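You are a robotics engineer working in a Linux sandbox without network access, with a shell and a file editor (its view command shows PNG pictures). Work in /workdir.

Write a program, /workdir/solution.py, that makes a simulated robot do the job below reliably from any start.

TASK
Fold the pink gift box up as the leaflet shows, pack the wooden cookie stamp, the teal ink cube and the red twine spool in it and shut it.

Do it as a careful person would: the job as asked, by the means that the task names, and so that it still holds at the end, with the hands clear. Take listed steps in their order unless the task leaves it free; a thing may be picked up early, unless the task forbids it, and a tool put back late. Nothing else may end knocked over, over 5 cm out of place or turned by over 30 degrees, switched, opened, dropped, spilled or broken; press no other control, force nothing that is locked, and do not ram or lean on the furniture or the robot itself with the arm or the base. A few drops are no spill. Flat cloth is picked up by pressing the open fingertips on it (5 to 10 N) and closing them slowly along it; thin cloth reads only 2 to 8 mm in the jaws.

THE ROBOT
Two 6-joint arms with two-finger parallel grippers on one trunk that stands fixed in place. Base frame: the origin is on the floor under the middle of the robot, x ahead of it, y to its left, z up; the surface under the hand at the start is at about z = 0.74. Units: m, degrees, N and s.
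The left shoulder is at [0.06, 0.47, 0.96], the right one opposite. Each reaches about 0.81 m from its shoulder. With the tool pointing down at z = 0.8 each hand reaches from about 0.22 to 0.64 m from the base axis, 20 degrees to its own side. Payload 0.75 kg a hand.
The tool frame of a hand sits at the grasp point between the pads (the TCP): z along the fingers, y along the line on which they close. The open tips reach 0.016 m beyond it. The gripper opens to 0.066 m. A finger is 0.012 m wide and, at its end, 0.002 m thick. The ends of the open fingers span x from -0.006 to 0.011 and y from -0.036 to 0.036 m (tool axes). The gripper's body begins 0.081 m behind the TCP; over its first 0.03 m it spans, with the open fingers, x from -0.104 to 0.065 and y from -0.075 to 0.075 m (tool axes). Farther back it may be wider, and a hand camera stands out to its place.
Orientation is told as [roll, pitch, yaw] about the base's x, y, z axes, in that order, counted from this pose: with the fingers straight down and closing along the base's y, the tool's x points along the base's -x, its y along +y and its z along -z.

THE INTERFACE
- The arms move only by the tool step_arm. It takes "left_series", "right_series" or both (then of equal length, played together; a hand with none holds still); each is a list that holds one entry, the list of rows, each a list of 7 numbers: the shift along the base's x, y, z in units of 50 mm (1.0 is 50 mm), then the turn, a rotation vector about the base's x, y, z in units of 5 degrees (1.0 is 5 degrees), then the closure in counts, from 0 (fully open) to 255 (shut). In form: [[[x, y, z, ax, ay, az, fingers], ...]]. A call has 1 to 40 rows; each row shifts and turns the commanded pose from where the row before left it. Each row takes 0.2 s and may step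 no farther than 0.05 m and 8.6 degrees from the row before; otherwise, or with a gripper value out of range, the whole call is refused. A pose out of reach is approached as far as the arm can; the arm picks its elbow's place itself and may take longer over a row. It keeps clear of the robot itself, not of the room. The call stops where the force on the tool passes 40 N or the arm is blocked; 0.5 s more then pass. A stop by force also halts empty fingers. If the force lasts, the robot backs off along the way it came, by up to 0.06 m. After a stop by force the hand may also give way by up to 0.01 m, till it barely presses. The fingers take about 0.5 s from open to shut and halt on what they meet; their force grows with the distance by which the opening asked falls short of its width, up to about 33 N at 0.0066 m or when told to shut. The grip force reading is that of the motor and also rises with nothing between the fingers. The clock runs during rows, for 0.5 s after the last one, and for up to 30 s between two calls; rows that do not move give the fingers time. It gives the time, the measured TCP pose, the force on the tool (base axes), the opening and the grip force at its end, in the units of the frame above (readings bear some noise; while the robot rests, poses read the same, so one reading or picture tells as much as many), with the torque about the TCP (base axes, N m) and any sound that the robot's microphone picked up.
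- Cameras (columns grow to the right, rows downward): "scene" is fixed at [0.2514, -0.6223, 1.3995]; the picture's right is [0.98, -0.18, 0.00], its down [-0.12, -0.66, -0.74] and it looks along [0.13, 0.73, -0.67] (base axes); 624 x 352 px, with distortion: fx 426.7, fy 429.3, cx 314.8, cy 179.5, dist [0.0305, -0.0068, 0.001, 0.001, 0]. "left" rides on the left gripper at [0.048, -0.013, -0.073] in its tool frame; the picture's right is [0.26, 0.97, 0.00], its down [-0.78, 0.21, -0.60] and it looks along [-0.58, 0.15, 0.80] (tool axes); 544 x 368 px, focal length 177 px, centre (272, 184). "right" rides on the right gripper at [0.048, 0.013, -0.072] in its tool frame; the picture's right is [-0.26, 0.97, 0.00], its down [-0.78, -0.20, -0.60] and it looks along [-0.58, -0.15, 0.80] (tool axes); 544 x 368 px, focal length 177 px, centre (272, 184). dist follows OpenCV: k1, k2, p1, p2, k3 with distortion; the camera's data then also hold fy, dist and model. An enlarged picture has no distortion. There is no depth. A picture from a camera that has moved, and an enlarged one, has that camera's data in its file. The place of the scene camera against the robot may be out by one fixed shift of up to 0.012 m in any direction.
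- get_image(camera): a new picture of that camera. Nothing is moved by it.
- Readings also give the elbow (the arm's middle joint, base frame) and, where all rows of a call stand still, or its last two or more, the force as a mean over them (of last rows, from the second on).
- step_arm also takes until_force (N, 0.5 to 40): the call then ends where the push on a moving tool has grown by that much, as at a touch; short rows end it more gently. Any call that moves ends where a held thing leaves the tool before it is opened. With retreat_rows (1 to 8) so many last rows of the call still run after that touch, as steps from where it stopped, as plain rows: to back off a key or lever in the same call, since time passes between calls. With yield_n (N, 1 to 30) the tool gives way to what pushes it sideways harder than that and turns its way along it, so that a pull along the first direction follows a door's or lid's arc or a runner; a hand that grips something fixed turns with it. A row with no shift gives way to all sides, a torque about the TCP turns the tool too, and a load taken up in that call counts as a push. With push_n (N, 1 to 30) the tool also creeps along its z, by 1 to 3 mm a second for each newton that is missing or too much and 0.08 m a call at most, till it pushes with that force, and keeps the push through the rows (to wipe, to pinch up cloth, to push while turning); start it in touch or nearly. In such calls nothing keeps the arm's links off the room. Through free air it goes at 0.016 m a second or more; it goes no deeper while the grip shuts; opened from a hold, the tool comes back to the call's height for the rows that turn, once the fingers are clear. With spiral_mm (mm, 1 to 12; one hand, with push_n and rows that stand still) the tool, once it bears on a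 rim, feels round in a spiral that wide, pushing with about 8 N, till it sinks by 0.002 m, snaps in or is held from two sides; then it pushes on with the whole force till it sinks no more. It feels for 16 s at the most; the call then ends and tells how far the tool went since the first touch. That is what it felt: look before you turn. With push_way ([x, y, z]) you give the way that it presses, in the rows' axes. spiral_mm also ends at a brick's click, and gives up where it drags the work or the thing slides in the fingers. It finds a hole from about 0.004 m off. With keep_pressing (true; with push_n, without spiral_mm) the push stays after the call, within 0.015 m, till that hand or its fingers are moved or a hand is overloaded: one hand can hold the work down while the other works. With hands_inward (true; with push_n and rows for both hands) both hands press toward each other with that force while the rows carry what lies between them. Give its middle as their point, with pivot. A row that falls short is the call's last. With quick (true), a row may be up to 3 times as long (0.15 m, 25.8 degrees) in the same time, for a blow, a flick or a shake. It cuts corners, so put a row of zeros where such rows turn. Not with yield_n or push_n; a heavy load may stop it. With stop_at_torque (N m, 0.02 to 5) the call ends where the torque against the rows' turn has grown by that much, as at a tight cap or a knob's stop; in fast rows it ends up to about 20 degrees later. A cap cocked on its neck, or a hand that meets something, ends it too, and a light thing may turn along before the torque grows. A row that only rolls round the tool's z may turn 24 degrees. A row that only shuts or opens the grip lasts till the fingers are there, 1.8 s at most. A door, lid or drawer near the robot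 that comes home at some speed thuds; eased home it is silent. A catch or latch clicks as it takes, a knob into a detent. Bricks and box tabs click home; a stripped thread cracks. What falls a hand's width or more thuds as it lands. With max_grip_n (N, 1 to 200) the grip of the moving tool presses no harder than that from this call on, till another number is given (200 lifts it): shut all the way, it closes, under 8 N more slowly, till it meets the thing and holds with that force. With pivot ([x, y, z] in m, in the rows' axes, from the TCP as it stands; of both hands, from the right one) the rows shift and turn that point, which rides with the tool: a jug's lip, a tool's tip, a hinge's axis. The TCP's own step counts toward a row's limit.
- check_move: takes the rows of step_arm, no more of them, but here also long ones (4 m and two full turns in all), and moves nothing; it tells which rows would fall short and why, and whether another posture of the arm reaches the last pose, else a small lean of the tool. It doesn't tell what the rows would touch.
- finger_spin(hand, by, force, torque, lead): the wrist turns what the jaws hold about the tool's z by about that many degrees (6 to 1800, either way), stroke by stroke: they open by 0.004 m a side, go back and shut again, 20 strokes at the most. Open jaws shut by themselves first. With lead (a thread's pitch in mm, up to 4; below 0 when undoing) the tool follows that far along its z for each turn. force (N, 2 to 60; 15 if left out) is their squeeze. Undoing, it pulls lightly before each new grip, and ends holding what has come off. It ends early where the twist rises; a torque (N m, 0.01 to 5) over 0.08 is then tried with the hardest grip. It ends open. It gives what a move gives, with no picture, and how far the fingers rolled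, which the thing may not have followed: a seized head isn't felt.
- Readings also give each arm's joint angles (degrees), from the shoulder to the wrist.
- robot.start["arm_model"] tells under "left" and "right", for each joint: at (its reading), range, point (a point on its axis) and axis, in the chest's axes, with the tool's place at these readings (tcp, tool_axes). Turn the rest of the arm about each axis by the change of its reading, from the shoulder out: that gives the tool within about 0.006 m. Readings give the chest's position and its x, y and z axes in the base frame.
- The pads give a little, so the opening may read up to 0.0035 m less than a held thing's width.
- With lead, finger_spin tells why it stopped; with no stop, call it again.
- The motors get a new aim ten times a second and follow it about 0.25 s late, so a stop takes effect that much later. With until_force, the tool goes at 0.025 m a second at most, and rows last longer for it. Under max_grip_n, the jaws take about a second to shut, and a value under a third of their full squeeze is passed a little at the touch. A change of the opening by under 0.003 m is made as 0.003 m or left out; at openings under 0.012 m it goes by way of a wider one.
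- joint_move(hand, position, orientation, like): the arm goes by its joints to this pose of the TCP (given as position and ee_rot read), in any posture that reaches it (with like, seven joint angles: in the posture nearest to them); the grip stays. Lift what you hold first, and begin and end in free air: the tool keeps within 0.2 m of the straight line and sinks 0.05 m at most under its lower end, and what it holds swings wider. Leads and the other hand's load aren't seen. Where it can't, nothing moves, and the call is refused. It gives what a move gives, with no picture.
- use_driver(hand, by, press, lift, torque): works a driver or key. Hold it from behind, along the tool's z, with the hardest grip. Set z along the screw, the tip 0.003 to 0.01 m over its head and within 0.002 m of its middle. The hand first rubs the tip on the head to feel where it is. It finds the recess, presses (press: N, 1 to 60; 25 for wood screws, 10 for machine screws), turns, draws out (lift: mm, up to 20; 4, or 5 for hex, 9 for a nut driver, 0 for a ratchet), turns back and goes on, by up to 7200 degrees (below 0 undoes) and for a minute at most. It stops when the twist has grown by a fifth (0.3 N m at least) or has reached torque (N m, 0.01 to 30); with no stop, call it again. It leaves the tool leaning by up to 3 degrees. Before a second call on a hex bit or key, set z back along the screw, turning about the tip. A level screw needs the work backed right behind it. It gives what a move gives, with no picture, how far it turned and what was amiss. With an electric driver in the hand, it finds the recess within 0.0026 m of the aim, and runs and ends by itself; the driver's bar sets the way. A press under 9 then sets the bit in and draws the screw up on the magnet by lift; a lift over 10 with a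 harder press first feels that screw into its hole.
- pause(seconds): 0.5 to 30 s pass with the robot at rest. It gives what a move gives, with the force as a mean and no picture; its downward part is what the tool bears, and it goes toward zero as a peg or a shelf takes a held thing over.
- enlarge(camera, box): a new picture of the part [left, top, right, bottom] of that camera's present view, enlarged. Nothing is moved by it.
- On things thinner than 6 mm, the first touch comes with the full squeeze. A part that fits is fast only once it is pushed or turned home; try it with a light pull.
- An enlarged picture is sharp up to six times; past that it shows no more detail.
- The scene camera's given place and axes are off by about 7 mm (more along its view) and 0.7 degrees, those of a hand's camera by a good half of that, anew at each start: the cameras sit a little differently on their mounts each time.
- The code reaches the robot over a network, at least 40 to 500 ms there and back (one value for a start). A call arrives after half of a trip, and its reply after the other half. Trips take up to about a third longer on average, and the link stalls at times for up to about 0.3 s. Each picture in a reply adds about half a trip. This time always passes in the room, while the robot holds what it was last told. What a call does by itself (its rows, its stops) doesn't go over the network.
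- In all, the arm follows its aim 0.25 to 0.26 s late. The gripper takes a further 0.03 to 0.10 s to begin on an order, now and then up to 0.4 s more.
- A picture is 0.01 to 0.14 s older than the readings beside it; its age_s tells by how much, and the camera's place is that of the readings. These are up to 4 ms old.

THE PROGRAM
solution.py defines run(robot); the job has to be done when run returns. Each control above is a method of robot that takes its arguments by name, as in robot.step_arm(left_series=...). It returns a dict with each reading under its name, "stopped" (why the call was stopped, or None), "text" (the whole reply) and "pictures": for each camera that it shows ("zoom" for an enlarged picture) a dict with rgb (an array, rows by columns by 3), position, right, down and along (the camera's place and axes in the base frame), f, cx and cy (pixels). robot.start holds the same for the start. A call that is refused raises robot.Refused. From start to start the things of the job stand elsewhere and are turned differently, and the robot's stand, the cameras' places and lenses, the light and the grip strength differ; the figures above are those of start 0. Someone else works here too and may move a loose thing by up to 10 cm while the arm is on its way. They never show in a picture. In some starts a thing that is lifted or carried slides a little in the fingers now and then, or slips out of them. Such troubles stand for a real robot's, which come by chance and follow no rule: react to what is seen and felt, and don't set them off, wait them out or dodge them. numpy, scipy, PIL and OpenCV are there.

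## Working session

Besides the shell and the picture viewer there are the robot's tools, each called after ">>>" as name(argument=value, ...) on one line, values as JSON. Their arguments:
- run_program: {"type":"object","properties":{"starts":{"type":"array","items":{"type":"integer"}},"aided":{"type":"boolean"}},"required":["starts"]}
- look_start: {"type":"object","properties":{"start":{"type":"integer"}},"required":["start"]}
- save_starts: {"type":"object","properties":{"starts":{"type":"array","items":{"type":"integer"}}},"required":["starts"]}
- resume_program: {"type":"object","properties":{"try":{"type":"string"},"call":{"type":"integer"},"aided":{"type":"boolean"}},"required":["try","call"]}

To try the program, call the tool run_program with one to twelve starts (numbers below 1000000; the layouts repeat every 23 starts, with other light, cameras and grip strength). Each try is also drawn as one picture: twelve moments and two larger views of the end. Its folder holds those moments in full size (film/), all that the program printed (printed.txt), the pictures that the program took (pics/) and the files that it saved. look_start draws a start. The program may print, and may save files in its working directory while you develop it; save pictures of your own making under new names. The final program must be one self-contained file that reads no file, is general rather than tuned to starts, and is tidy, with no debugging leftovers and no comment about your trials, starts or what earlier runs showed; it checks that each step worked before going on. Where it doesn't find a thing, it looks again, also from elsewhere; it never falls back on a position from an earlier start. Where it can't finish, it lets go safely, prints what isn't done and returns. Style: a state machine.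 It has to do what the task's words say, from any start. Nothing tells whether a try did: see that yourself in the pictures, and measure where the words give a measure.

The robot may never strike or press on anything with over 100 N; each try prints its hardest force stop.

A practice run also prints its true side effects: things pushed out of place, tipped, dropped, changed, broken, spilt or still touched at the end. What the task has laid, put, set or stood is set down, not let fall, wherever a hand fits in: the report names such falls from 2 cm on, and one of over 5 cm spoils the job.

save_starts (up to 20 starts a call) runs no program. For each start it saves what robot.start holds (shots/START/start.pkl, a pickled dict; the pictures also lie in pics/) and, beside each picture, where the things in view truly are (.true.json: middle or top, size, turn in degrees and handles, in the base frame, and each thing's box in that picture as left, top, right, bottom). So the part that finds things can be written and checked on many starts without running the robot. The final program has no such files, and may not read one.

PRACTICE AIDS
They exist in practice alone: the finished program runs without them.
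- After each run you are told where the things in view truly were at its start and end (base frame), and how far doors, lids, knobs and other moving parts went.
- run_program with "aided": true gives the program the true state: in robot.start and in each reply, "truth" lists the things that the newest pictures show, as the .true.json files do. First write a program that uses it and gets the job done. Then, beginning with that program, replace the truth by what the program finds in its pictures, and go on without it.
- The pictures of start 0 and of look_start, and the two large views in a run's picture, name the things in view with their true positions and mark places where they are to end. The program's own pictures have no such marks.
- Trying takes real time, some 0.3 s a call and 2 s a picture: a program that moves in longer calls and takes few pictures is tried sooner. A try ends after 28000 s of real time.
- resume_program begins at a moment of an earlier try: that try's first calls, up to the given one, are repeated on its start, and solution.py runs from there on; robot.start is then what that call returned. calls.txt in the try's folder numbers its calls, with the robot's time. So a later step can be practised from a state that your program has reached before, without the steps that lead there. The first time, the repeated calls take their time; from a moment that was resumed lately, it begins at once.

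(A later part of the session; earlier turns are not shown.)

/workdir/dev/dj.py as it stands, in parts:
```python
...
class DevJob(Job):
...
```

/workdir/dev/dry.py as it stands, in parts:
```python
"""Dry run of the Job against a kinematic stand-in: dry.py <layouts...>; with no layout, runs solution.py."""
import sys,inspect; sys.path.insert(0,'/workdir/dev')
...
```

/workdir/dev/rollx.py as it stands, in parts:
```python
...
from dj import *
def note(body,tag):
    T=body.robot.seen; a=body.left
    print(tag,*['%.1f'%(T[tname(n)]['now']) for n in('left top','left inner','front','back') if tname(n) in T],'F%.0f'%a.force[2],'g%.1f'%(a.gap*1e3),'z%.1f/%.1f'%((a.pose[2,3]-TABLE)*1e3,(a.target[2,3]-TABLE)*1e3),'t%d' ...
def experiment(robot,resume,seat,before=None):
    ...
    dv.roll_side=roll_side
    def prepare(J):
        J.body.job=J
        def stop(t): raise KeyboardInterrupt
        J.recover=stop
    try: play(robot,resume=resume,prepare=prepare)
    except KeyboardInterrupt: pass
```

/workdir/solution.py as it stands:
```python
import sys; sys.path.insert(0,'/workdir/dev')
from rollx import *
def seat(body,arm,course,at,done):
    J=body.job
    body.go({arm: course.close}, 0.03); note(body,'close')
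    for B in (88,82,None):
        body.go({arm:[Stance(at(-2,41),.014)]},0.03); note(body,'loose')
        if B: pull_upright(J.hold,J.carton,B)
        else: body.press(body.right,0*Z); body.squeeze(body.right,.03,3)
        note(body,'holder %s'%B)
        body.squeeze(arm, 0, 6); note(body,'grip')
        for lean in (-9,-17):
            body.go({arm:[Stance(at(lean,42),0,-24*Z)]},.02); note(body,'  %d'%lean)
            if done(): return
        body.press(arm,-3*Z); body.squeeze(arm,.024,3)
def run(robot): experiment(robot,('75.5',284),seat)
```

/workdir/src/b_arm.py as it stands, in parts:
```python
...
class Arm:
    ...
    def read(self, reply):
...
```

```bash
cd /workdir; cat src/b_arm.py src/e_motion.py
```

```text
def discomfort(margins):
    """Cost of margins that are ample at 1 and used up at 0."""
    return float((np.maximum(1 - np.array(margins), 0) ** 2).sum())


class Chain:
    """Kinematics of one arm, up to the middle of its fingertips."""

    JOINTS = [0, 1, 3, 4, 5, 6]

    def __init__(self, start, side):
        model = start["arm_model"][side]
        chest = np.array(start["chest position"])
        self.rest = np.radians(model["at"])[self.JOINTS]
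        self.limits = np.radians(model["range"])[self.JOINTS]
        self.points = np.array(model["point"])[self.JOINTS] + chest
        self.axes = np.array([unit(model["axis"][j]) for j in self.JOINTS])
        axes = Rotation.from_matrix(np.array(model["tool_axes"]).T).as_matrix()
        self.tip = frame(np.array(model["tcp"]) + chest, axes) @ frame(TIP)
        self.upright = self.links(np.zeros(6))

    def links(self, q):
        """Tip frame, and each joint's point and axis."""
        r, t = np.eye(3), np.zeros(3)
        points, axes = np.empty((6, 3)), np.empty((6, 3))
        for j in range(6):
            points[j], axes[j] = r @ self.points[j] + t, r @ self.axes[j]
            r = r @ rotation(self.axes[j] * (q[j] - self.rest[j]))
            t = points[j] - r @ self.points[j]
        return frame(t, r) @ self.tip, points, axes

    def forward(self, q):
        return self.links(q)[0]

    def jacobian(self, q):
        pose, points, axes = self.links(q)
        return pose, np.vstack([cross(axes, pose[:3, 3] - points).T, axes.T])

    def droop(self, q):
        """How far the arm's own weight pulls each joint past its command."""
        pose, points, axes = self.links(q)
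        weights = [(1, 0.79, 0.3 * points[1] + 0.7 * points[2]), (2, 0.32, (points[2] + points[3]) / 2),
                   (3, 0.41, (points[3] + points[4]) / 2), (4, 0.12, points[4]),
                   (5, 0.6, apply(pose, [-0.015, 0, -0.115]))]
        torque = sum(cross(at - points, -9.81 * mass * Z) * (np.arange(6) <= last)[:, None]
                     for last, mass, at in weights)
        return (torque * axes).sum(1) * np.radians([0, 0.145, 0.19, 0.8, 0.8, 0])

    def solve(self, goal, q):
        """Joint angles nearest to q for a tip frame, and what is still missing (m)."""
        weights = np.array([1, 1, 1, 0.3, 0.3, 0.3])
        for _ in range(40):
            pose, jac = self.jacobian(q)
            miss = np.r_[goal[:3, 3] - pose[:3, 3], rotvec(goal[:3, :3] @ pose[:3, :3].T)] * weights
            if np.abs(miss).max() < 5e-6:
                break
            jac = jac * weights[:, None]
            step = np.linalg.solve(jac.T @ jac + 1e-5 * np.eye(6), jac.T @ miss)
            q = np.clip(q + step * min(1, 0.4 / np.abs(step).max()), *self.limits.T)
        return q, np.linalg.norm(miss)

    def postures(self, poses):
        """Joint angles along some tip frames, and how badly the arm likes them (0 at best, 1 and more at a limit)."""
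        poses = np.array(poses)
        tip, points, axes = self.upright
        upper, fore = points[2] - points[1], points[4] - points[2]
        a, b = np.linalg.norm(upper), np.linalg.norm(fore)
        reach = (poses @ np.r_[apply(inverse(tip), points[4]), 1])[:, :3] - points[1]
        d = np.linalg.norm(reach, axis=1)
        swing, slope = np.arctan2(reach[:, 1], reach[:, 0]), np.arccos(reach[:, 2] / d)
        shoulder = slope - np.arccos(np.clip((a * a + d * d - b * b) / (2 * a * d), -1, 1))
        forearm = slope + np.arccos(np.clip((b * b + d * d - a * a) / (2 * b * d), -1, 1))
        shoulder -= np.arctan2(upper[0], upper[2])
        wrist = Rotation.from_euler("ZY", np.c_[swing, forearm]).inv() * Rotation.from_matrix(
            poses[:, :3, :3] @ tip[:3, :3].T)
        q = np.c_[swing, shoulder, forearm - shoulder, wrist.as_euler("ZYZ")]
        options = []
        for flip in (0, 1):
            option = q * [1, 1, 1, 1, 1 - 2 * flip, 1] + flip * np.pi * np.array([0, 0, 0, 1, 0, 1])
            rolls = np.unwrap(option[:, [3, 5]], axis=0)
            option[:, [3, 5]] = rolls - 2 * np.pi * np.round((rolls.max(0) + rolls.min(0)) / (4 * np.pi))
            option *= axes.sum(1).round()
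            slack = np.degrees(np.minimum(option - self.limits[:, 0], self.limits[:, 1] - option)).min()
            whirl = np.degrees(np.abs(np.diff(option[:, 3]))).max(initial=0)
            ease = [(0.6 - d.max()) / 0.09, (d.min() - 0.17) / 0.08, slack / 15, 1.4 - whirl / 50,
                    0.3 + np.degrees(np.abs(option[:, 4])).min() / 30]
            options.append((discomfort(ease) + 0.01 * np.abs(option[:, 3]).mean(), option))
        return min(options, key=lambda pair: pair[0])


class Arm:
    """One arm: its calibration, its commanded pose and the play of its joints."""

    FRICTION = np.radians([0.2, 0.58, 0.45, 0.15, 0.1, 0.22])
    STIFFNESS = np.array([100, 390, 300, 60, 70, 20])

    def __init__(self, start, side):
        self.side = side
        self.chain = Chain(start, side)
        self.offset = np.zeros(6)              # true joint angles less the readings
        self.mount = np.zeros(6)               # shift and turn of the camera on its mount
        self.read(start)
        self.command = frame(self.chain.forward(self.q - self.chain.droop(self.q))[:3, 3], DOWN)
        self.sag = np.zeros(6)                 # lead of the command that the model misses
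        self.sense = np.zeros(6)               # which way each joint last went
        self.aim = self.q + self.offset
        self.strain = np.zeros(6)
        self.push = np.zeros(3)
        self.grip = 0
        self.astray = True                     # the command is not known exactly, as after a stop

    def read(self, reply):
        angles = Rotation.from_euler("xyz", reply[self.side + "_ee_rot"], degrees=True)
        self.reading = frame(reply[self.side + "_position"], angles.as_matrix() @ DOWN) @ frame(TIP)
        coarse = np.radians(reply[self.side + "_joint angles"])[Chain.JOINTS]
        pose, jac = self.chain.jacobian(coarse)
        miss = self.reading[:3, 3] - pose[:3, 3]
        self.q = coarse + jac[:3].T @ np.linalg.solve(jac[:3] @ jac[:3].T + 1e-4 * np.eye(3), miss)
        self.gap = reply[self.side + "_finger_gap"]
        self.force = np.array(reply[self.side + "_ft_force"])

    @property
    def rest_pose(self):
        return frame([0.3, 0.4 if self.side == "left" else -0.3, 0.98], DOWN)

    @property
    def pose(self):
        """Where the fingertips truly are."""
        return self.chain.forward(self.q + self.offset)

    @property
    def target(self):
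        """Where the fingertips were last sent."""
        return self.chain.forward(self.aim)

    def row(self, aim, grip, push):
        """The step_arm row for these true joint angles, this closure and this force on the work."""
        strain = self.chain.jacobian(aim)[1][:3].T @ push / self.STIFFNESS
        moved = aim + strain - self.aim - self.strain
        self.sense = np.clip(self.sense + moved / np.radians(0.06), -1, 1)
        self.aim, self.strain, self.grip, self.push = aim, strain, grip, push
        lead = self.sag + strain + self.sense * self.FRICTION - self.chain.droop(aim)
        goal = self.chain.forward(aim - self.offset + lead)
        old, new = self.command @ frame(-TIP), goal @ frame(-TIP)
        self.command = goal
        shift = (new[:3, 3] - old[:3, 3]) / 0.05
        spin = np.degrees(rotvec(new[:3, :3] @ old[:3, :3].T)) / 5
        return [float(v) for v in np.r_[shift, spin]] + [int(round(grip))]

    def learn_sag(self, share):
        """After a move through free air, take up what the joints still lack."""
        self.sag = np.clip(self.sag + share * (self.aim - self.offset - self.q), -0.015, 0.015)

    def restart(self, sunk):
        """After a stop the command is the pose of that moment, from which the arm has sunk by a share of its droop."""
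        self.command = self.chain.forward(self.q - sunk * self.chain.droop(self.q))
        self.aim, self.astray = self.q + self.offset, True
        self.sense, self.strain, self.push = np.zeros(6), np.zeros(6), np.zeros(3)


class Trouble(Exception):
    """A step did not work."""


class Moved(Trouble):
    """A thing is not where it was seen."""


class Stance(NamedTuple):
    """Where a hand's fingertips are to be, its opening, and the force that it puts on the work."""
    pose: np.ndarray
    gap: float
    push: np.ndarray = np.zeros(3)


class Course(list):
    """Stances in their order, with the stages that they make up as attributes."""

    def __init__(self, **stages):
        super().__init__(stance for stage in stages.values() for stance in stage)
        vars(self).update(stages)


def closure(gap):
    return 255 * (1 - np.clip(gap / OPEN_GAP, 0, 1))


def finger_size(depth):
    """Half the width, and the thickness, of a finger so many millimetres from its end."""
    return 6 + 24 * min(depth / 52, 1), 2 + 25 * min(depth / 52, 1)


def hand_balls():
    """Balls that fill a shut hand: centre in the tip frame, radius, and the way in which they open."""
    balls = []
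    for depth, s, k in product((10, 20, 32, 46, 64, 84), (1, -1), (-1, 0, 1)):
        width, thickness = finger_size(depth)
        balls.append((k * (width - thickness / 2), s * thickness / 2, -depth, thickness / 2, s))
    balls += [(x, y, -114, 18, 0) for x, y in product((-15, 11), (-59, -30, 0, 30, 59))]
    balls += [(x, y, z, 16, 0) for x, y, z in product((-91, -65), (-10, 10), (-112, -135))]
    balls += [(47, y, -108, 17, 0) for y in (-14, 14)] + [(0, 0, z, 36, 0) for z in (-150, -185, -216)]
    return np.array(balls) * [MM, MM, MM, MM, 0.5]


HAND_BALLS = hand_balls()
ARM_RADII = np.r_[HAND_BALLS[:, 3], [0.033] * 5]


def arm_balls(arm, q, gap):
    pose, joints, _ = arm.chain.links(q)
    forearm = joints[4] + np.linspace(0.15, 0.9, 5)[:, None] * (joints[2] - joints[4])
    return np.vstack([apply(pose, HAND_BALLS[:, :3] + gap * HAND_BALLS[:, 4:] * Y), forearm])


def room_left(centres, carton, touched=()):
    """Distance of points from the box's panels, but for those to be touched."""
    room = np.ones(centres.shape[:-1])
    for shape, name in product([carton, *carton.coming] if carton else (), PANELS):
        if name not in touched:
            beyond, height = shape.beside(name, centres)
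            room = np.minimum(room, np.hypot(np.maximum(beyond, 0), height) - CARD / 2)
    return room


class Body:
    """Both arms and the cameras."""

    def __init__(self, robot):
        self.robot = robot
        self.arms = {side: Arm(robot.start, side) for side in SIDES}
        self.left, self.right = self.arms["left"], self.arms["right"]
        self.clicks = 0
        self.blocks = []                       # frames and half sizes of the things to keep clear of
        self.wary = True                       # the box lies loose, so somebody may have moved it

    def call(self, name, **arguments):
        reply = getattr(self.robot, name)(**arguments)
        self.clicks += str(reply.get("heard")).count("click")
        if "left_position" in reply:
            for arm in self.arms.values():
                arm.read(reply)
        return reply

    def look(self, camera):
        self.call("pause", seconds=0.5)
        return View(self.call("get_image", camera=camera)["pictures"][camera], self.arms.get(camera))

    def trace(self, courses, speed):
        """Joint angles, closure and force for each row and arm, on straight lines through the stances."""
        paths = {arm: [] for arm in courses}
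        last = {arm: Stance(arm.target, OPEN_GAP * (1 - arm.grip / 255), arm.push) for arm in courses}
        for stances in zip(*courses.values()):
            count = 1
            for arm, new in zip(courses, stances):
                distance, angle = apart(last[arm].pose, new.pose)
                count = max(count, distance / (0.2 * speed), angle / 6.5, abs(new.gap - last[arm].gap) / 0.022)
            count = int(np.ceil(count - 1e-6))
            for arm, new in zip(courses, stances):
                old, q = last[arm], paths[arm][-1][0] if paths[arm] else arm.aim
                for share in np.arange(1, count + 1) / count:
                    q, miss = arm.chain.solve(blend(old.pose, new.pose, share), q)
                    if miss > 0.002:
                        raise Trouble(f"the {arm.side} hand does not reach {np.round(new.pose[:3, 3], 3)}")
                    gap, push = old.gap + share * (new.gap - old.gap), old.push + share * (new.push - old.push)
                    paths[arm].append((q, closure(gap), push))
                last[arm] = new
        return paths

    def play(self, paths, expect=None, **options):
        """Run joint paths, given by arm. An expected stop ends them and is told by True; a flap that leaves the
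        fingers is passed over, and any other stop is trouble."""
        first, length = 0, max(len(path) for path in paths.values())
        while first < length:
            rows = range(first, min(first + 40, length))
            idle = {arm: (arm.aim, arm.push) for arm in self.arms.values() if arm not in paths}
            series = {arm.side + "_series": [[arm.row(*path[min(k, len(path) - 1)]) for k in rows]]
                      for arm, path in paths.items()}
            reply = self.call("step_arm", **series, **options)
            stopped, first = reply["stopped"], rows.stop
            if "out of reach" in reply["text"] and not stopped:
                for arm in paths:
                    arm.restart(1.0)
                raise Trouble("a hand fell short of its way")
            if stopped:
                for arm in paths:
                    arm.restart(0.45)
                for arm, (aim, push) in idle.items():
                    arm.restart(1.0)
                    self.play({arm: [(aim, arm.grip, share * push) for share in (0.5, 1)]})
                if expect and expect in stopped:
                    return True
                if "left the tool" not in stopped:
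                    raise Trouble("a hand was stopped on its way")
                first = rows.start + max(int(re.search(r"row (\d+)|$", stopped)[1] or 0) - 1, 1)
        return False

    def swing(self, arm, aim):
        """Go by the joints, which alone gets the wrist safely through its straight posture."""
        arm.row(aim, arm.grip, np.zeros(3))
        arm.astray = False
        goal = arm.command @ frame(-TIP)
        angles = Rotation.from_matrix(goal[:3, :3] @ DOWN).as_euler("xyz", degrees=True)
        self.call("joint_move", hand=arm.side, position=goal[:3, 3].tolist(), orientation=angles.tolist(),
                  like=np.insert(np.degrees(aim - arm.offset), 2, 0).tolist())

    def go(self, courses, speed, **options):
        return self.play(self.trace(courses, speed), **options)

    def move(self, arm, poses, speed=0.1, gap=None, push=(0, 0, 0), **options):
        gap = OPEN_GAP * (1 - arm.grip / 255) if gap is None else gap
        return self.go({arm: [Stance(pose, gap, np.array(push, float)) for pose in poses]}, speed, **options)

    def follow(self, arm, stances, speed, lever=1.2, **options):
        """Go through stances at work that gives way together with the hand that holds it; gives how far it has."""
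        holder = self.other(arm)
        origin, shift = holder.pose[:3, 3], np.eye(4)
        for stance in stances:
            self.go({arm: [stance._replace(pose=shift @ stance.pose)]}, speed, **options)
            shift = frame(lever * (holder.pose[:3, 3] - origin) * [1, 1, 0])
        return shift

    def other(self, arm):
        return self.left if arm is self.right else self.right

    def clearances(self, arm, path, gaps, carton, touched=()):
        """For each set of joint angles, the room around the arm; the fingertips may come down to the table."""
        other = self.other(arm)
        centres = np.array([arm_balls(arm, q, gap) for q, gap in zip(path, gaps)])
        between = cdist(centres.reshape(-1, 3), arm_balls(other, other.aim, other.gap)) - ARM_RADII
        between = between.min(1).reshape(len(path), -1) - 0.012
        over_table = np.where(ARM_RADII > 0.01, centres[..., 2] - TABLE, 1)
        as_read = np.array([arm_balls(arm, q - arm.offset, OPEN_GAP) for q in path])
        stand = np.maximum(as_read[..., 0] - STAND[0], as_read[..., 2] - STAND[1]) - GUARD
        blocks = [(np.abs(apply(inverse(place), centres)) - half).max(-1) for place, half in self.blocks]
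        rooms = [room_left(centres, carton, touched), between, over_table, stand, *blocks]
        return (np.minimum.reduce(rooms) - ARM_RADII).min(1)

    def choose(self, arm, courses, carton, touched=(), still=None):
        """Of some courses, the one that leaves the arm most at ease, and its first joint angles.
        The box lies still for so many stances."""
        rated = sorted(((*arm.chain.postures([s.pose for s in course]), course) for course in courses),
                       key=lambda entry: entry[0])
        best = (np.inf, None, None)
        for cost, path, course in rated:
            if cost >= best[0]:
                break
            room = self.clearances(arm, path, [s.gap for s in course], carton, touched)[:still].min()
            best = min(best, (cost + discomfort([room / 0.01]), path[0], course), key=lambda entry: entry[0])
        self.cost = best[0]
        return best[2], arm.chain.solve(best[2][0].pose, best[1])[0]

    def route(self, arm, goal, gap, carton):
        """Joint angles, one set a row, of a way through free air to the goal's joint angles."""
        def lifted(q, height):
            here = arm.chain.forward(q)
            return arm.chain.solve(frame(height * Z) @ here @ frame([0, 0, -height / 3]), q)[0]

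        def rows(corners):
            path = [corners[0]]
            for a, b in zip(corners, corners[1:]):
                frames = [arm.chain.forward(a + s * (b - a)) for s in np.linspace(0, 1, 7)]
                distance, angle = 6 * np.max([apart(*pair) for pair in zip(frames, frames[1:])], 0)
                count = int(np.ceil(max(distance / 0.035, angle / 7, np.degrees(np.abs(b - a).max()) / 10)))
                path += [a + (b - a) * (k + 1) / count for k in range(count)]
            return path

        rest = arm.chain.postures([arm.rest_pose])[1][0]
        heights = sorted(product((0, 0.06, 0.14), repeat=2), key=sum)
        best = (-1, None)
        for via, (first, last) in product(([], [rest]), heights):
            path = rows([arm.aim, lifted(arm.aim, first), *via, lifted(goal, last), goal]) + [goal]
            room = self.clearances(arm, path, [gap] * len(path), carton)
            above = [apply(arm.chain.forward(q), [0, 0, 0])[2] - TABLE for q in path]
            room = np.minimum(room, above)
            best = max(best, (room.min() - min(0.015, room[0], room[-1]), path), key=lambda pair: pair[0])
            if best[0] > -0.002:
                break
        return best[1][1:]

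    def travel(self, arm, courses, carton, touched=(), still=None):
        """Go through free air to the beginning of the best of some courses, and give that course."""
        course, goal = self.choose(arm, courses, carton, touched, still)
        if apart(arm.chain.forward(goal), course[0].pose)[0] > 0.002:
            raise Trouble(f"the {arm.side} hand does not reach {np.round(course[0].pose[:3, 3], 3)}")
        path = self.route(arm, goal, max(course[0].gap, arm.gap), carton)
        straight = [k for k, q in enumerate(path) if abs(q[4]) < np.radians(14)]
        rows = [(q, closure(course[0].gap), np.zeros(3)) for q in path]
        if arm.astray and not straight:
            straight = [len(path) - 1]
        if straight:
            beyond = min(straight[-1] + 1, len(path) - 1)
            self.play({arm: rows[:straight[0]]})
            self.swing(arm, path[beyond])
            rows = rows[beyond:]
        self.play({arm: rows})
        return course

    def begin(self, arm, courses, carton, touched, still=None):
        """Travel to the best of some courses, and see that the box is still where it was."""
        course = self.travel(arm, courses, carton, touched, still)
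        if self.wary:
            views = [self.look(arm.side)]
            share, count = agreement(views, refine(views, carton, carton.shown, (6, 4)), carton.shown, 3)
            if count > 20 and share < 0.45:
                raise Moved("the box is not where it was")
        return course

    def lookouts(self, arm, carton, foci, leans, distances):
        """Tip frames in easy reach, with their joint angles, in which a hand points at one of some foci."""
        for focus, heading, lean, roll, distance in product(foci, range(0, 360, 45), leans, range(0, 360, 90), distances):
            pose = backed(frame(focus, hand_axes(heading, lean, roll)), distance)
            cost, path = arm.chain.postures([pose])
            if cost < 0.15 and path[0, 4] > 0 and self.clearances(arm, path, [OPEN_GAP], carton)[0] > 0.03:
                yield pose, path[0]

    def look_from(self, arm, pose, carton):
        self.travel(arm, [[Stance(pose, OPEN_GAP)]], carton)
        return self.look(arm.side)

    def park(self, arm, carton):
        self.travel(arm, [[Stance(arm.rest_pose, OPEN_GAP)]], carton)

    def press(self, arm, force, rows=3):
        """Bear on whatever the fingertips touch with this force."""
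        shares = np.arange(1, rows + 1) / rows
        return self.play({arm: [(arm.aim, arm.grip, arm.push + s * (force - arm.push)) for s in shares]})

    def squeeze(self, arm, gap, rows=4, **options):
        """Open or shut the fingers where the hand is."""
        return self.play({arm: [(arm.aim, closure(gap), arm.push)] * rows}, **options)

    def settle(self, arm, within=0.0008, tries=3):
        """In free air, close in on the last target."""
        for _ in range(tries):
            if not within < apart(arm.pose, arm.target)[0] < 0.02:
                break
            lack = arm.aim - arm.offset - arm.q
            arm.learn_sag(0.7)
            arm.sense = np.where(np.abs(lack) > np.radians(0.12), np.sign(lack), arm.sense)
            self.play({arm: [(arm.aim, arm.grip, arm.push)] * 2})
```

```bash
cd /workdir; cat src/c_blank.py; cat dev/dv.py
```

```text
def mirrored(half):
    return half + [(x, -y) for x, y in half[::-1] if y != 0]


HALF_OUTLINE = [
    (-111.8, 0), (-113.1, 5), (-116.8, 8.6), (-121.7, 9.8), (-121.7, 90), (-119.5, 90), (-118.2, 120),
    (-104, 145), (-66.3, 145), (-61.5, 140.5), (-61, 93), (-59.5, 95), (-59.8, 157.5), (-56, 157.5),
    (-53.3, 224), (-42.5, 224), (-40, 226.6), (-22, 226.6), (-19.5, 224), (19.5, 224), (22, 226.6),
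    (40, 226.6), (42.5, 224), (53.3, 224), (56, 157.5), (59.8, 157.5), (59.5, 95), (61, 93),
    (61.5, 140.5), (66.3, 145), (104, 145), (118.2, 120), (119.5, 92), (122, 90), (124.5, 84),
    (126.5, 93), (130, 100.8), (140.4, 113.6), (154.3, 125.3), (172.5, 137), (211, 137), (230, 84),
    (238, 84), (238, 78.7), (272, 78.7), (282, 77), (290, 71), (294, 63), (295, 55), (295, 0)]
OUTLINE = np.array(mirrored(HALF_OUTLINE)) * MM


def lying(x, y, yaw):
    """Frame of a thing that lies on the table."""
    return frame([x, y, TABLE], rotation([0, 0, yaw]))


def side_panels(side, s):
    """The panels on one side of the blank: parent, a point of the crease, outward heading, corners."""
    ear = [(61, 90), (61.5, 140.5), (66.3, 145), (104, 145), (118.2, 120), (119.5, 90)]
    wing = [(124.5, 82.5), (126.5, 93), (130, 100.8), (140.4, 113.6), (154.3, 125.3), (172.5, 137),
            (211, 137), (230, 82.5)]
    panels = {
        "front ear": ("front", (-90, 90), [(-x, y) for x, y in ear]),
        "back ear": ("back", (90, 90), ear),
        "outer": ("base", (0, 93.3), [(-59.7, 93.3), (-59.7, 156.4), (59.7, 156.4), (59.7, 93.3)]),
        "top": (side + " outer", (0, 156.4), [(-56, 156.4), (-56, 163), (56, 163), (56, 156.4)]),
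        "inner": (side + " top", (0, 163), [(-56, 163), (-53.3, 224), (53.3, 224), (56, 163)]),
        "wing": ("lid", (180, 82.5), wing)}
    return {f"{side} {name}": (parent, (x, s * y), 90 * s, [(u, s * v) for u, v in corners])
            for name, (parent, (x, y), corners) in panels.items()}


PANELS = {
    "base": (None, (0, 0), 0, mirrored([(-59, 93.3), (59, 93.3)])),
    "front": ("base", (-59, 0), 180, mirrored([(-121.7, 90), (-59, 90)])),
    "back": ("base", (59, 0), 0, mirrored([(59, 90), (122, 90)])),
    "lid": ("back", (122, 0), 0, mirrored([(122, 82.5), (237, 82.5)])),
    "tuck": ("lid", (237, 0), 0, mirrored([(237, 78.7)] + HALF_OUTLINE[-6:-1])),
    **side_panels("left", 1), **side_panels("right", -1)}


def borders(corners):
    """Outward normals and distances of a convex panel's edges."""
    corners = np.array(corners) * MM
    normals = (np.roll(corners, -1, 0) - corners)[:, ::-1] * [1, -1]
    normals /= np.linalg.norm(normals, axis=1, keepdims=True)
    normals *= np.sign(((corners - corners.mean(0)) * normals).sum(1))[:, None]
    return normals, (corners * normals).sum(1)


BORDERS = {name: borders(panel[3]) for name, panel in PANELS.items()}


def family(name):
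    """A panel and all that hang on it."""
    return [name] + [kin for child, panel in PANELS.items() if panel[0] == name for kin in family(child)]


class Carton:
    """The box as far as it is folded: its place on the table and the angle of every crease."""

    def __init__(self, place, angles=None):
        self.place = np.array(place, float)
        self.angles = {name: 0.0 for name in PANELS} | (angles or {})
        self.frames = {}
        self.coming = []                       # later shapes that the arms are to leave room for

    def bent(self, angles):
        return Carton(self.place, self.angles | angles)

    @property
    def base(self):
        return lying(*self.place)

    def moved(self, place):
        return Carton(place, self.angles)

    @property
    def shown(self):
        """The panels that are not tucked away."""
        hidden = [f"{side} {name}" for side in SIDES for name in ("inner", "front ear", "back ear")
                  if self.angles[side + " top"] + self.angles[side + " inner"] > 165]
        if self.angles["lid"] > 80:
            hidden += ["left wing", "right wing", "tuck"]
        return [name for name in PANELS if name not in hidden]

    def crease(self, name):
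        """Frame on a panel's crease, fixed to its parent: x outward, z to the inside of the fold."""
        parent, (x, y), heading, _ = PANELS[name]
        return self.panel(parent) @ frame([x * MM, y * MM, 0], turn(Z, heading))

    def flap(self, name):
        """The crease's frame, turned with the panel."""
        return self.crease(name) @ frame(axes=turn(Y, -self.angles[name]))

    def panel(self, name):
        """Frame that takes a panel's points from the middle plane of the flat blank to their place."""
        parent, (x, y), heading, _ = PANELS[name]
        if parent is None:
            return self.base @ frame([0, 0, CARD / 2])
        if name not in self.frames:
            self.frames[name] = self.flap(name) @ inverse(frame([x * MM, y * MM, 0], turn(Z, heading)))
        return self.frames[name]

    def beside(self, name, points):
        """How far points lie beyond a panel's border, and how far to the inside of its middle plane."""
        local = apply(inverse(self.panel(name)), points)
        normals, distances = BORDERS[name]
        return (local[..., :2] @ normals.T - distances).max(-1), local[..., 2]


def rim_samples(step=0.004):
    """Points on the cut edges and creases of the flat blank: their panels, places, outward normals, and which are cut."""
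    def between(a, b):
        count = int(np.linalg.norm(b - a) / step)
        return [np.r_[a + (k + 0.5) / count * (b - a), 0] for k in range(count)]

    flat, samples = Carton((0, 0, 0)), []
    for a, b in zip(OUTLINE, np.roll(OUTLINE, -1, 0)):
        for point in between(a, b):
            owner = np.argmin([flat.beside(name, point)[0] for name in PANELS])
            samples.append((owner, point, cross(Z, unit(np.r_[b - a, 0])), True))
    for owner, (name, (parent, spot, heading, corners)) in enumerate(PANELS.items()):
        if parent:
            outward = turn(Z, heading) @ X
            ends = sorted(np.array(corners) * MM, key=lambda corner: corner @ outward[:2])[:2]
            for point, s in product(between(*ends), (1, -1)):
                point = point + (np.r_[spot, 0] * MM - point) @ outward * outward
                samples.append((owner, point, s * outward, False))
    return [np.array(column) for column in zip(*samples)]


RIM_PANELS, RIM_POINTS, RIM_NORMALS, RIM_CUT = rim_samples()
"""Development harness: loads the source parts, logs calls."""
import glob, pickle, sys, os, time
for _f in sorted(glob.glob('/workdir/src/[a-x]_*.py')): exec(compile(open(_f).read(),_f,'exec'))
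from lab import montage
np.set_printoptions(precision=2,suppress=True,linewidth=200)
SHORT=lambda n:n.replace('pink gift box ','').replace('pink gift box','box').replace('left ','L').replace('right ','R').replace(' wall','').replace(' ','_')
class Logged:
    def __init__(s,robot): s.r=robot; s.start=robot.start; s.Refused=robot.Refused; s.log=[('start',{},robot.start)]; s.T={}; s.n=0; s.note(robot.start)
    def note(s,r):
        s.seen={SHORT(t['name']):t for t in r.get('truth',[])}; s.T.update(s.seen)
    def __getattr__(s,name):
        def f(**kw):
            r=getattr(s.r,name)(**kw); s.log.append((name,kw,r)); s.n+=1; s.note(r)
            if r.get('stopped'): print('  [%d]'%s.n,r['stopped'].split(';')[0].replace('stopped in ','')[:90])
            if 'out of reach' in r.get('text',''): print('  [%d] REACH'%s.n,r['text'].split('out of reach')[1].split('(')[1].split('\n')[0][:80])
            for k in r:
                if k=='heard' and type(s.r).__name__!='Fake': print('  [%d] SOUND'%s.n,k,r[k])
            return r
        return f
    def angles(s): return ' '.join('%s=%.1f'%(n,t['now']) for n,t in s.seen.items() if 'now' in t and abs(t['now'])>.25)+(' | box %s yaw %.0f tilt %s'%(s.seen['box']['centre'],s.seen['box']['yaw']+90,s.seen['box']['tilt']) if 'box' in s.seen else '')
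    def save(s): pickle.dump(s.log,open('log.pkl','wb'))
def zoom_at(B,sc,P,size):
    v=View(sc); (u,w_),d=v.project(np.array(P,float)); w=size*v.focal[0]/d/2; h=w*352/624
    u=np.clip(u,w,624-w); w_=np.clip(w_,h,352-h)
    return B.call('enlarge',camera='scene',box=[float(x) for x in(u-w,w_-h,u+w,w_+h)])['pictures']['zoom']
def pics(run,sel=None):
    log=pickle.load(open(run+'/log.pkl','rb'))
    return [p['rgb'] for l in log[1:] for k,p in l[2].get('pictures',{}).items() if sel is None or k in sel]
def lastrun(): return sorted(glob.glob('/workdir/runs/*'))[-1]
os.makedirs('/workdir/ckpt',exist_ok=True)
def checkpoint(name,R,B,**extra):
    pickle.dump((B.arms,extra,R.n,R.T),open('/workdir/ckpt/%s.pkl'%name,'wb')); print('CKPT',name,os.path.basename(os.getcwd()),R.n)
def tray_block(t): return (lying(*t['centre'][:2],np.radians(t['yaw'])),np.array([.05,.125,.024]))
def restore(name,robot):
    R=Logged(robot); arms,extra,R.n,T=pickle.load(open('/workdir/ckpt/%s.pkl'%name,'rb')); R.T={**T,**R.T}
    B=Body.__new__(Body); B.clicks=0; B.robot=R; B.arms=arms; B.left,B.right=arms['left'],arms['right']
    for a in arms.values():
        a.chain.upright=a.chain.links(np.zeros(6))
        if not hasattr(a,'astray'): a.astray=True
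        if not hasattr(a,'strain'): a.strain=np.zeros(6); a.push=np.zeros(3)
    B.blocks=[tray_block(R.T['narrow_kit_tray'])] if 'narrow_kit_tray' in R.T else []
    return R,B,extra
def hand(box,p,az,tilt,roll=0):
    """tip at p (mm, box frame, z from table); body leans toward azimuth az by tilt; roll 0: closing line in the lean plane."""
    return box@frame(np.array(p,float)*MM,turn(Z,az)@turn(Y,tilt)@turn(Z,roll-90)@DOWN)
def finger(T,gap,which=1):
    """pose such that the finger at tool y=which*gap/2 has its inner tip edge at T."""
    return T@frame([0,-which*gap/2,0])
def rel(box,arm): return apply(inverse(box),arm.pose[:3,3])*1e3
def cal_quick(R,B):
    b=R.T['box']; place=np.array([*b['centre'][:2],np.radians(b['yaw']+90)]); box=lying(*place); views=[]
    B.move(B.left,[frame([.33,.35,.95],DOWN)],.2)
    for arm,sg in((B.right,-1),(B.left,1)):
        E=[]
        for (x,y,z,yaw,tx,ty) in [(0,60,180,-45,0,0),(0,90,130,-90,10,0),(30,100,110,-20,-30,0),(60,120,150,-120,-20,10),(-10,60,100,30,-20,0),(50,150,90,-70,-45,0),(0,80,120,10,0,-25),(80,60,140,-60,-15,25)]:
            if sg<0: y+=20; tx-=12
            T=box@frame(np.array([x,sg*y,z])*MM,turn(X,sg*tx)@turn(Y,ty)@turn(Z,sg*yaw)@DOWN)
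            try: B.move(arm,[T],.15)
            except Trouble as e: continue
            B.call('pause',seconds=.5); views.append(B.look(arm.side)); E.append((arm.pose-arm.target)[:3,3])
        arm.command[:3,3]+=np.mean(E,0); print('err',np.mean(E,0)*1e3,np.std(E,0)*1e3)
        B.move(arm,[frame([.35,sg*.3,.95],DOWN)],.2)
    place,med,used=calibrate([B.left,B.right],views,place); print(place*[1e3,1e3,57.3],med,len(used))
    return place
def true_box(R,place0,b0):
    b=R.T['box']; 
    if 'Lfront_ear' in R.seen and 0: pass
    return lying(place0[0]+b['centre'][0]-b0['centre'][0],place0[1]+b['centre'][1]-b0['centre'][1],place0[2]+np.radians(b['yaw']-b0['yaw']))
CENTRES={'front':(-90.3,0),'back':(90.6,0),'lid':(179.3,0),'tuck':(265.5,0),'base':(0,0)}
for _s,_k in(('left',1),('right',-1)):
    for _n,_c in {'front ear':(-89.1,116.2),'back ear':(89.1,116.2),'outer':(0,124.9),'top':(0,159.8),'inner':(0,194.1),'wing':(180,106)}.items(): CENTRES[_s+' '+_n]=(_c[0],_k*_c[1])
def tname(n): return {'tuck':'tuck_flap','base':'box'}.get(n) or n.replace('left ','L').replace('right ','R').replace('wing','lid_wing').replace('top','wall_top').replace(' ','_')
def truth(R,gauge=None):
    ang={n:R.T[tname(n)]['now'] for n in PANELS if n!='base' and tname(n) in R.T}
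    b=R.seen.get('box',R.T['box']); c=Carton([0,0,0],ang); names=[n for n in PANELS if tname(n) in R.seen and all(p is None or tname(p) in R.seen for p in chain_of(n))]
    if len(names)<3: x=np.r_[b['centre'][:2],np.radians(b['yaw']+90)]
    else:
        A=np.array([apply(c.panel(n),np.r_[CENTRES[n],0]*MM)[:2] for n in names]); W=np.array([R.seen[tname(n)]['centre'][:2] for n in names])
        a,w=A-A.mean(0),W-W.mean(0); yaw=np.arctan2((a[:,0]*w[:,1]-a[:,1]*w[:,0]).sum(),(a*w).sum())
        x=np.r_[W.mean(0)-rotation([0,0,yaw])[:2,:2]@A.mean(0),yaw]
    if gauge is not None:
        x=np.r_[apply(gauge,[x[0],x[1],0])[:2],x[2]+np.arctan2(gauge[1,0],gauge[0,0])]
    return Carton(x,ang)
def chain_of(n):
    p=PANELS[n][0]
    return [] if p in(None,'base') else [p]+chain_of(p)
def gauge_of(R,place): return lying(*place)@inverse(truth(R).base)
def brief(R):
    c=truth(R); b=R.seen.get('box',{})
    return ' '.join('%s=%.0f'%(n,t['now']) for n,t in R.seen.items() if 'now' in t and abs(t['now'])>1.5)+' |%.0f %.0f %.1f'%tuple(c.place*[1e3,1e3,57.3])+(' tilt%d'%b['tilt'] if b.get('tilt') else '')
ABBR={'front':'F','back':'B','lid':'lid','tuck':'tuck'}
for _s in('left','right'):
    for _n,_a in{'front ear':'fe','back ear':'be','outer':'o','top':'t','inner':'i','wing':'w'}.items(): ABBR[_s+' '+_n]=_s[0].upper()+_a
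class Eye:
    """see(tag): pictures from some cameras, prints the merged truth, gives the true carton"""
    def __init__(s,R,B,G): s.R,s.B,s.G=R,B,G; s.last={}
    def __call__(s,tag='',cams=('scene',),full=False):
        seen={}
        for c in cams: s.B.look(c); seen.update(s.R.seen)
        ex=getattr(s,'expect',None)
        if ex:
            for n,a in ex.angles.items():
                if n!='base' and tname(n) not in seen and tname(n) in s.R.T: s.R.T[tname(n)]=dict(s.R.T[tname(n)],now=a)
        s.expect=None; s.R.seen=seen; c=truth(s.R,s.G); b=seen.get('box',{}); out=[]
        for n,a in c.angles.items():
            if n in ABBR and tname(n) in seen and (full and abs(a)>1.5 or abs(a-s.last.get(n,0))>1.5): out.append('%s=%.0f'%(ABBR[n],a)); s.last[n]=a
        print('[%d]'%s.R.n,tag,' '.join(out),'|%.0f %.0f %.1f'%tuple(c.place*[1e3,1e3,57.3]),'tilt%d'%b['tilt'] if b.get('tilt') else '')
        return c
ALL=('scene','left','right')
import copy
_body_call=Body.call
def _snap_call(self,name,**kw):
    r=_body_call(self,name,**kw); R=self.robot
    if isinstance(R,Logged): R.__dict__.setdefault('states',{})[R.n]=pickle.dumps((self.arms,R.T))
    return r
Body.call=_snap_call
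def _save(s):
    pickle.dump(s.log,open('log.pkl','wb')); pickle.dump((s.__dict__.get('states',{}),s.__dict__.get('E',{})),open('states.pkl','wb'))
Logged.save=_save
def resume(run,n,robot):
    """state after call n of a run; R.E = extras dict that is saved with every run"""
    states,E=pickle.load(open(glob.glob('/workdir/runs/%03d_*'%run)[0]+'/states.pkl','rb')); arms,T=pickle.loads(states[n])
    pickle.dump((arms,E,n,T),open('/workdir/ckpt/_tmp.pkl','wb')); R,B,E=restore('_tmp',robot); R.E=E
    return R,B,E

_choose=Body.choose
def why(B,arm,course,carton,touched=()):
    """posture cost and the tightest places of a course"""
    cost,P=arm.chain.postures([s.pose for s in course]); o=B.other(arm)
    C=np.array([arm_balls(arm,q,s.gap) for q,s in zip(P,course)]); rooms={}
    for n in PANELS if carton else ():
        if n not in touched:
            b,h=carton.beside(n,C); rooms[n]=np.hypot(np.maximum(b,0),h)-CARD/2
    rooms['other']=(cdist(C.reshape(-1,3),arm_balls(o,o.aim,o.gap))-ARM_RADII).min(1).reshape(len(P),-1)-.012
    rooms['table']=np.where(ARM_RADII>.01,C[...,2]-TABLE,1)
    A=np.array([arm_balls(arm,q-arm.offset,OPEN_GAP) for q in P]); rooms['stand']=np.maximum(A[...,0]-STAND[0],A[...,2]-STAND[1])-GUARD
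    for k,(p,h) in enumerate(B.blocks): rooms['block%d'%k]=(np.abs(apply(inverse(p),C))-h).max(-1)
    def part(j): return 'fing%d'%-(HAND_BALLS[j,2]*1e3) if j<36 else 'rail' if j<46 else 'd405' if j<54 else 'cam' if j<56 else 'body' if j<59 else 'arm'
    out=[]
    for n,r in rooms.items():
        r=r-ARM_RADII; i,j=np.unravel_index(r.argmin(),r.shape); out.append((r.min(),'%s/%s@%d:%.0f'%(n,part(j),i,r.min()*1e3)))
    d=[np.linalg.norm(np.subtract(*arm.chain.links(x)[1][[4,1]])) for x in P]
    slack=np.degrees(np.minimum(P-arm.chain.limits[:,0],arm.chain.limits[:,1]-P)).min()
    return 'post %.2f (d%.2f pitch%.0f slack%.0f) '%(cost,max(d),np.degrees(np.abs(P[:,4])).min(),slack)+' '.join(t for r,t in sorted(out)[:3] if r<.012)
def _loud_choose(self,arm,courses,carton,touched=(),still=None):
    r=_choose(self,arm,courses,carton,touched,still)
    if self.cost>.9 and isinstance(self.robot,Logged) and sys._getframe(1).f_code.co_name=='travel': print('  cost %.1f'%self.cost,arm.side,list(touched)[:1],why(self,arm,r[0],carton,touched))
    return r
Body.choose=_loud_choose
def trace_steps(R,B,G,arm,stances,names,ref,speed=.04):
    """one call per stance; prints angles, box place, tip in the ref frame (mm), lag and force"""
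    for k,st in enumerate(stances):
        B.go({arm:[st]},speed); c=truth(R,G); I=inverse(ref)
        print(k,' '.join('%s=%.0f'%(ABBR[n],R.seen[tname(n)]['now']) for n in names if tname(n) in R.seen),'|%.0f %.0f %.0f'%tuple(c.place*[1e3,1e3,57.3]),
              'tip',np.round(apply(I,arm.pose[:3,3])*1e3).astype(int),'lag',np.round(I[:3,:3]@(arm.pose-arm.target)[:3,3]*1e3).astype(int),'F',np.round(I[:3,:3]@arm.force).astype(int),'g%.0f'%(arm.gap*1e3))

def real(robot): return type(robot).__name__!='Fake'
def rundir(r):
    "'67.3' = run 67 start 3"
    a,*b=str(r).split('.'); return glob.glob('/workdir/runs/%03d_start%s'%(int(a),b[0] if b else '*'))[0]
```

```bash
cd /workdir; python3 - <<'E'
import re
s=open('dev/rollx.py').read()
s=s.replace('''    def prepare(J):
        J.body.job=J
        def stop(t): raise KeyboardInterrupt
        J.recover=stop
''','''    def prepare(J): JOB[:]=[J]
    def stop(s,t): raise KeyboardInterrupt
    DevJob.recover=stop
''').replace("def note(body,tag):","JOB=[]\ndef note(body,tag):")
open('dev/rollx.py','w').write(s)
s=open('solution.py').read().replace("J=body.job","J=JOB[0]")
open('solution.py','w').write(s)
E
cat dev/dry.py | head -40; cat dev/hist.py
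```

```text
"""Dry run of the Job against a kinematic stand-in: dry.py <layouts...>; with no layout, runs solution.py."""
import sys,inspect; sys.path.insert(0,'/workdir/dev')
import dv,dj
from dj import *
os.chdir('/workdir/tmp'); LAY=pickle.load(open('/workdir/dev/layouts.pkl','rb'))
class Fake:
    class Refused(Exception): pass
    rows=0
    def __init__(s,k): s.start=pickle.load(open('/workdir/shots/%d/start.pkl'%k,'rb')); s.T=LAY[k]
    def __getattr__(s,name):
        def f(**kw):
            for k in('left_series','right_series'):
                if k in kw:
                    r=np.array(kw[k][0]); assert len(r)<=40
                    a,b=np.linalg.norm(r[:,:3],axis=1).max(),np.linalg.norm(r[:,3:6],axis=1).max()*5
                    if a>1 or b>8.6: print('!! ROW TOO LONG',a,b)
                    s.rows+=len(r)
            s.rows+=3+5*kw.get('seconds',0); c=kw.get('camera','scene')
            return {'t':s.rows/5,'text':'','stopped':None,'pictures':{c:s.start['pictures'][c]},**({'heard':'click click'} if 'roll_side' in [f.function for f in inspect.stack(0)[:12]] else {})}
        return f
_call=Body.call
def call(self,name,**kw):
    r=_call(self,name,**kw); st={f.function:f.frame for f in inspect.stack(0)[:7]}
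    for a in self.arms.values():
        a.q=a.aim-a.offset
        if a.grip<255: a.gap=.066*(1-a.grip/255)
        elif a.side+'_series' in kw and 'squeeze' in st:
            a.gap=st['transfer'].f_locals['item'].width*MM if 'transfer' in st else next((g for n,g in dict(pinch_up=.062,flatten_wing=.0065,grip_corner=.045).items() if n in st),.002)
    return r
Body.call=call
def stub(F):
    b=F.T['pink gift box']; P=np.array([*b['centre'][:2],np.radians(b['yaw']+90)])
    dv.track=lambda v,c,d:(1,c); dv.sweep=lambda v,c,*a:Carton(P); dv.agreement=lambda *a:(1,99); dv.refine=lambda v,c,*a:c
    dv.lock_on=lambda v,c:type('R',(),dict(view=v))(); dv.calibrate=lambda a,f,p:(P,.1)
    t=F.T['teal ink cube']; tray=inverse(lying(*t['centre'][:2],np.radians(t['yaw'])))
    dv.bare_table=lambda v,s:(np.abs(apply(tray,[*s,0])[:2])-[.05,.125]).max()>.045
    def spot(s,view,item,centre,span):
        fn=[f.function for f in inspect.stack(0)[:4]]; t=F.T.get(item.name) or F.T['teal ink cube']
        if 'seek' in fn: s.places[item]=frame([*t['centre'][:2],.763],turn(Z,t['yaw']))
        elif 'reach_item' in fn: s.places[item]=inspect.stack(0)[1].frame.f_locals['before']
"""hist.py run first last names...: true angles and both hands' forces per call"""
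import sys; sys.path.insert(0,'/workdir/dev')
from dv import *
d=rundir(sys.argv[1]); log=pickle.load(open(d+'/log.pkl','rb')); S,_=pickle.load(open(d+'/states.pkl','rb')); n0=min(S)-1
INV={v:k for k,v in ABBR.items()}
for n in range(int(sys.argv[2]),int(sys.argv[3])+1):
    name,kw,r=log[n-n0]; T={SHORT(t['name']):t for t in r.get('truth',[])}
    if name=='get_image' or name=='pause' and kw['seconds']<1: continue
    b=T.get('box'); side=[k[0].upper()+str(len(kw[k][0])) for k in kw if k.endswith('series')]
    print(n,*(side or [name[:5]]),' '.join('%s=%.0f'%(a,T[tname(INV[a])]['now']) for a in sys.argv[4:] if tname(INV[a]) in T),
      '|%.0f %.0f %.0f t%d'%(*np.multiply(b['centre'][:2],1e3),b['yaw']+90,b['tilt']) if b else '',*['%s%s g%.0f'%(s[0].upper(),np.round(r[s+'_ft_force']).astype(int),r[s+'_finger_gap']*1e3) for s in SIDES if s+'_ft_force' in r])
```

>>> resume_program(try="075_start5", call=284, aided=true)

```text
start 5: the program ran to its end; ended at 681 s after 35 calls; force stops 0; side effects: gift box left side is still touched; gift box left inner is still touched; picture: runs/080_start5/film.png
truly, at the start (base frame, m): pink gift box middle [0.431, 0.269, 0.741], turned -88.0 degrees; wooden cookie stamp middle [0.358, -0.082, 0.753], turned -109.0 degrees; pink gift box inside top [0.435, 0.27, 0.743], turned -88.0 degrees; teal ink cube middle [0.429, -0.106, 0.753], turned -109.0 degrees; red twine spool middle [0.5, -0.13, 0.753], turned -109.0 degrees; pink gift box front wall middle [0.341, 0.266, 0.741], turned to 0.0 degrees (shut 90.0, open 0.0); pink gift box left front ear middle [0.338, 0.382, 0.741], turned to -0.0 degrees (shut 90.0, open 0.0); pink gift box right front ear middle [0.346, 0.15, 0.741], turned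 to -0.0 degrees (shut 90.0, open 0.0); pink gift box left outer wall middle [0.426, 0.394, 0.741], turned to -0.0 degrees (shut 90.0, open 0.0); narrow kit tray middle [0.429, -0.106, 0.745], turned -109.0 degrees; pink gift box right outer wall middle [0.436, 0.145, 0.741], turned to -0.0 degrees (shut 90.0, open 0.0); pink gift box left wall top middle [0.425, 0.429, 0.741], turned to 0.0 degrees (shut 90.0, open 0.0); pink gift box back wall middle [0.522, 0.273, 0.741], turned to -0.0 degrees (shut 90.0, open 0.0); pink gift box right wall top middle [0.437, 0.11, 0.741], turned to 0.0 degrees (shut 90.0, open 0.0); pink gift box left back ear middle [0.516, 0.389, 0.741], turned to 0.0 degrees (shut 90.0, open 0.0); pink gift box left inner wall middle [0.424, 0.463, 0.741], turned to 0.0 degrees (shut 90.0, open 0.0)
truly, at the end (base frame, m): pink gift box middle [0.359, 0.257, 0.742], turned -160.0 degrees; pink gift box inside top [0.36, 0.254, 0.743], turned -160.0 degrees; pink gift box left inner wall middle [0.432, 0.284, 0.779], turned to 105.7 degrees (shut 90.0, open 0.0); pink gift box left outer wall middle [0.447, 0.289, 0.773], turned to 89.5 degrees (shut 90.0, open 0.0); pink gift box left front ear middle [0.432, 0.319, 0.772], turned to 89.5 degrees (shut 90.0, open 0.0); pink gift box left wall top middle [0.444, 0.288, 0.807], turned to 55.0 degrees (shut 90.0, open 0.0); pink gift box right lid wing middle [0.286, 0.148, 0.861], turned to -0.9 degrees (shut 90.0, open 0.0); pink gift box left back ear middle [0.456, 0.252, 0.775], turned to 90.0 degrees (shut 90.0, open 0.0); pink gift box lid middle [0.385, 0.184, 0.86], turned to -0.2 degrees (shut 90.0, open 0.0); pink gift box front wall middle [0.339, 0.313, 0.773], turned to 89.2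 degrees (shut 90.0, open 0.0); pink gift box right back ear middle [0.271, 0.158, 0.771], turned to -1.2 degrees (shut 90.0, open 0.0); pink gift box tuck flap middle [0.39, 0.171, 0.945], turned to 0.3 degrees (shut 90.0, open 0.0); pink gift box back wall middle [0.38, 0.197, 0.773], turned to 80.9 degrees (shut 90.0, open 0.0); pink gift box left lid wing middle [0.485, 0.218, 0.861], turned to -2.9 degrees (shut 90.0, open 0.0); pink gift box right outer wall middle [0.241, 0.215, 0.742], turned to 0.0 degrees (shut 90.0, open 0.0); pink gift box right wall top middle [0.208, 0.204, 0.742], turned to 0.9 degrees (shut 90.0, open 0.0)
truly, parts that move: pink gift box front wall turns from 90 (shut) to 0 (open) degrees: 0 at the start, 0 to 90.1 on the way, 89.2 at the end; pink gift box left front ear turns from 90 (shut) to 0 (open) degrees: -0 at the start, -0 to 90 on the way, 89.5 at the end; pink gift box right front ear turns from 90 (shut) to 0 (open) degrees: -0 at the start, -21.5 to -0 on the way, -21.5 at the end; pink gift box left outer wall turns from 90 (shut) to 0 (open) degrees: -0 at the start, -0 to 90.4 on the way, 89.5 at the end; pink gift box right outer wall turns from 90 (shut) to 0 (open) degrees: -0 at the start, -0 to 0.9 on the way, 0 at the end; pink gift box left wall top turns from 90 (shut) to 0 (open) degrees: 0 at the start, 0 to 71.3 on the way, 55 at the end; pink gift box back wall turns from 90 (shut) to 0 (open) degrees: -0 at the start, -0 to 92.3 on the way, 80.9 at the end; pink gift box right wall top turns from 90 (shut) to 0 (open) degrees: 0 at the start, 0 to 1.2 on the way, 0.9 at the end
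[284 614s] roll_side
fold 71.3 76.5 89.2 91.3 F-2 g35.9 z40.0/37.2 t1
  [291] row 5 (left hand): the held thing left the tool
close 66.6 113.3 89.2 91.3 F6 g10.7 z29.0/23.6 t1
loose 63.6 112.0 89.2 91.4 F2 g14.1 z27.6/23.5 t1
holder 88 63.6 112.1 89.2 90.1 F1 g14.1 z27.5/23.5 
grip 64.5 115.4 89.2 89.9 F0 g9.6 z27.8/23.5 t1
  -9 64.8 115.0 89.2 89.8 F18 g11.5 z25.7/22.0 
  -17 65.6 114.3 89.2 89.7 F9 g17.0 z25.1/21.3 
  [301] row 3 (left hand): the held thing left the tool
loose 60.5 116.0 89.2 89.1 F3 g13.3 z27.7/23.5 t1
holder 82 60.9 115.9 89.2 83.9 F2 g12.9 z27.4/23.5 t1
grip 61.9 117.8 89.2 83.8 F2 g9.2 z27.3/23.5 t1
  -9 62.4 117.3 89.2 83.8 F19 g11.5 z25.2/22.0 
  -17 63.3 116.5 89.2 83.7 F8 g17.0 z24.8/21.3 
loose 60.2 114.9 89.2 83.5 F2 g14.1 z27.2/23.5 
holder None 60.3 114.8 89.2 82.0 F3 g14.1 z27.6/23.5 t1
grip 61.4 118.3 89.2 82.1 F2 g8.5 z28.0/23.5 t1
  -9 61.8 117.9 89.2 82.2 F19 g10.4 z25.2/22.0 
  -17 62.3 117.4 89.2 82.2 F9 g16.3 z24.1/21.3 
open 55.0 105.7 89.2 80.9 F-3 g33.3 z28.4/21.3 
[319 680s] end, real 138s
```

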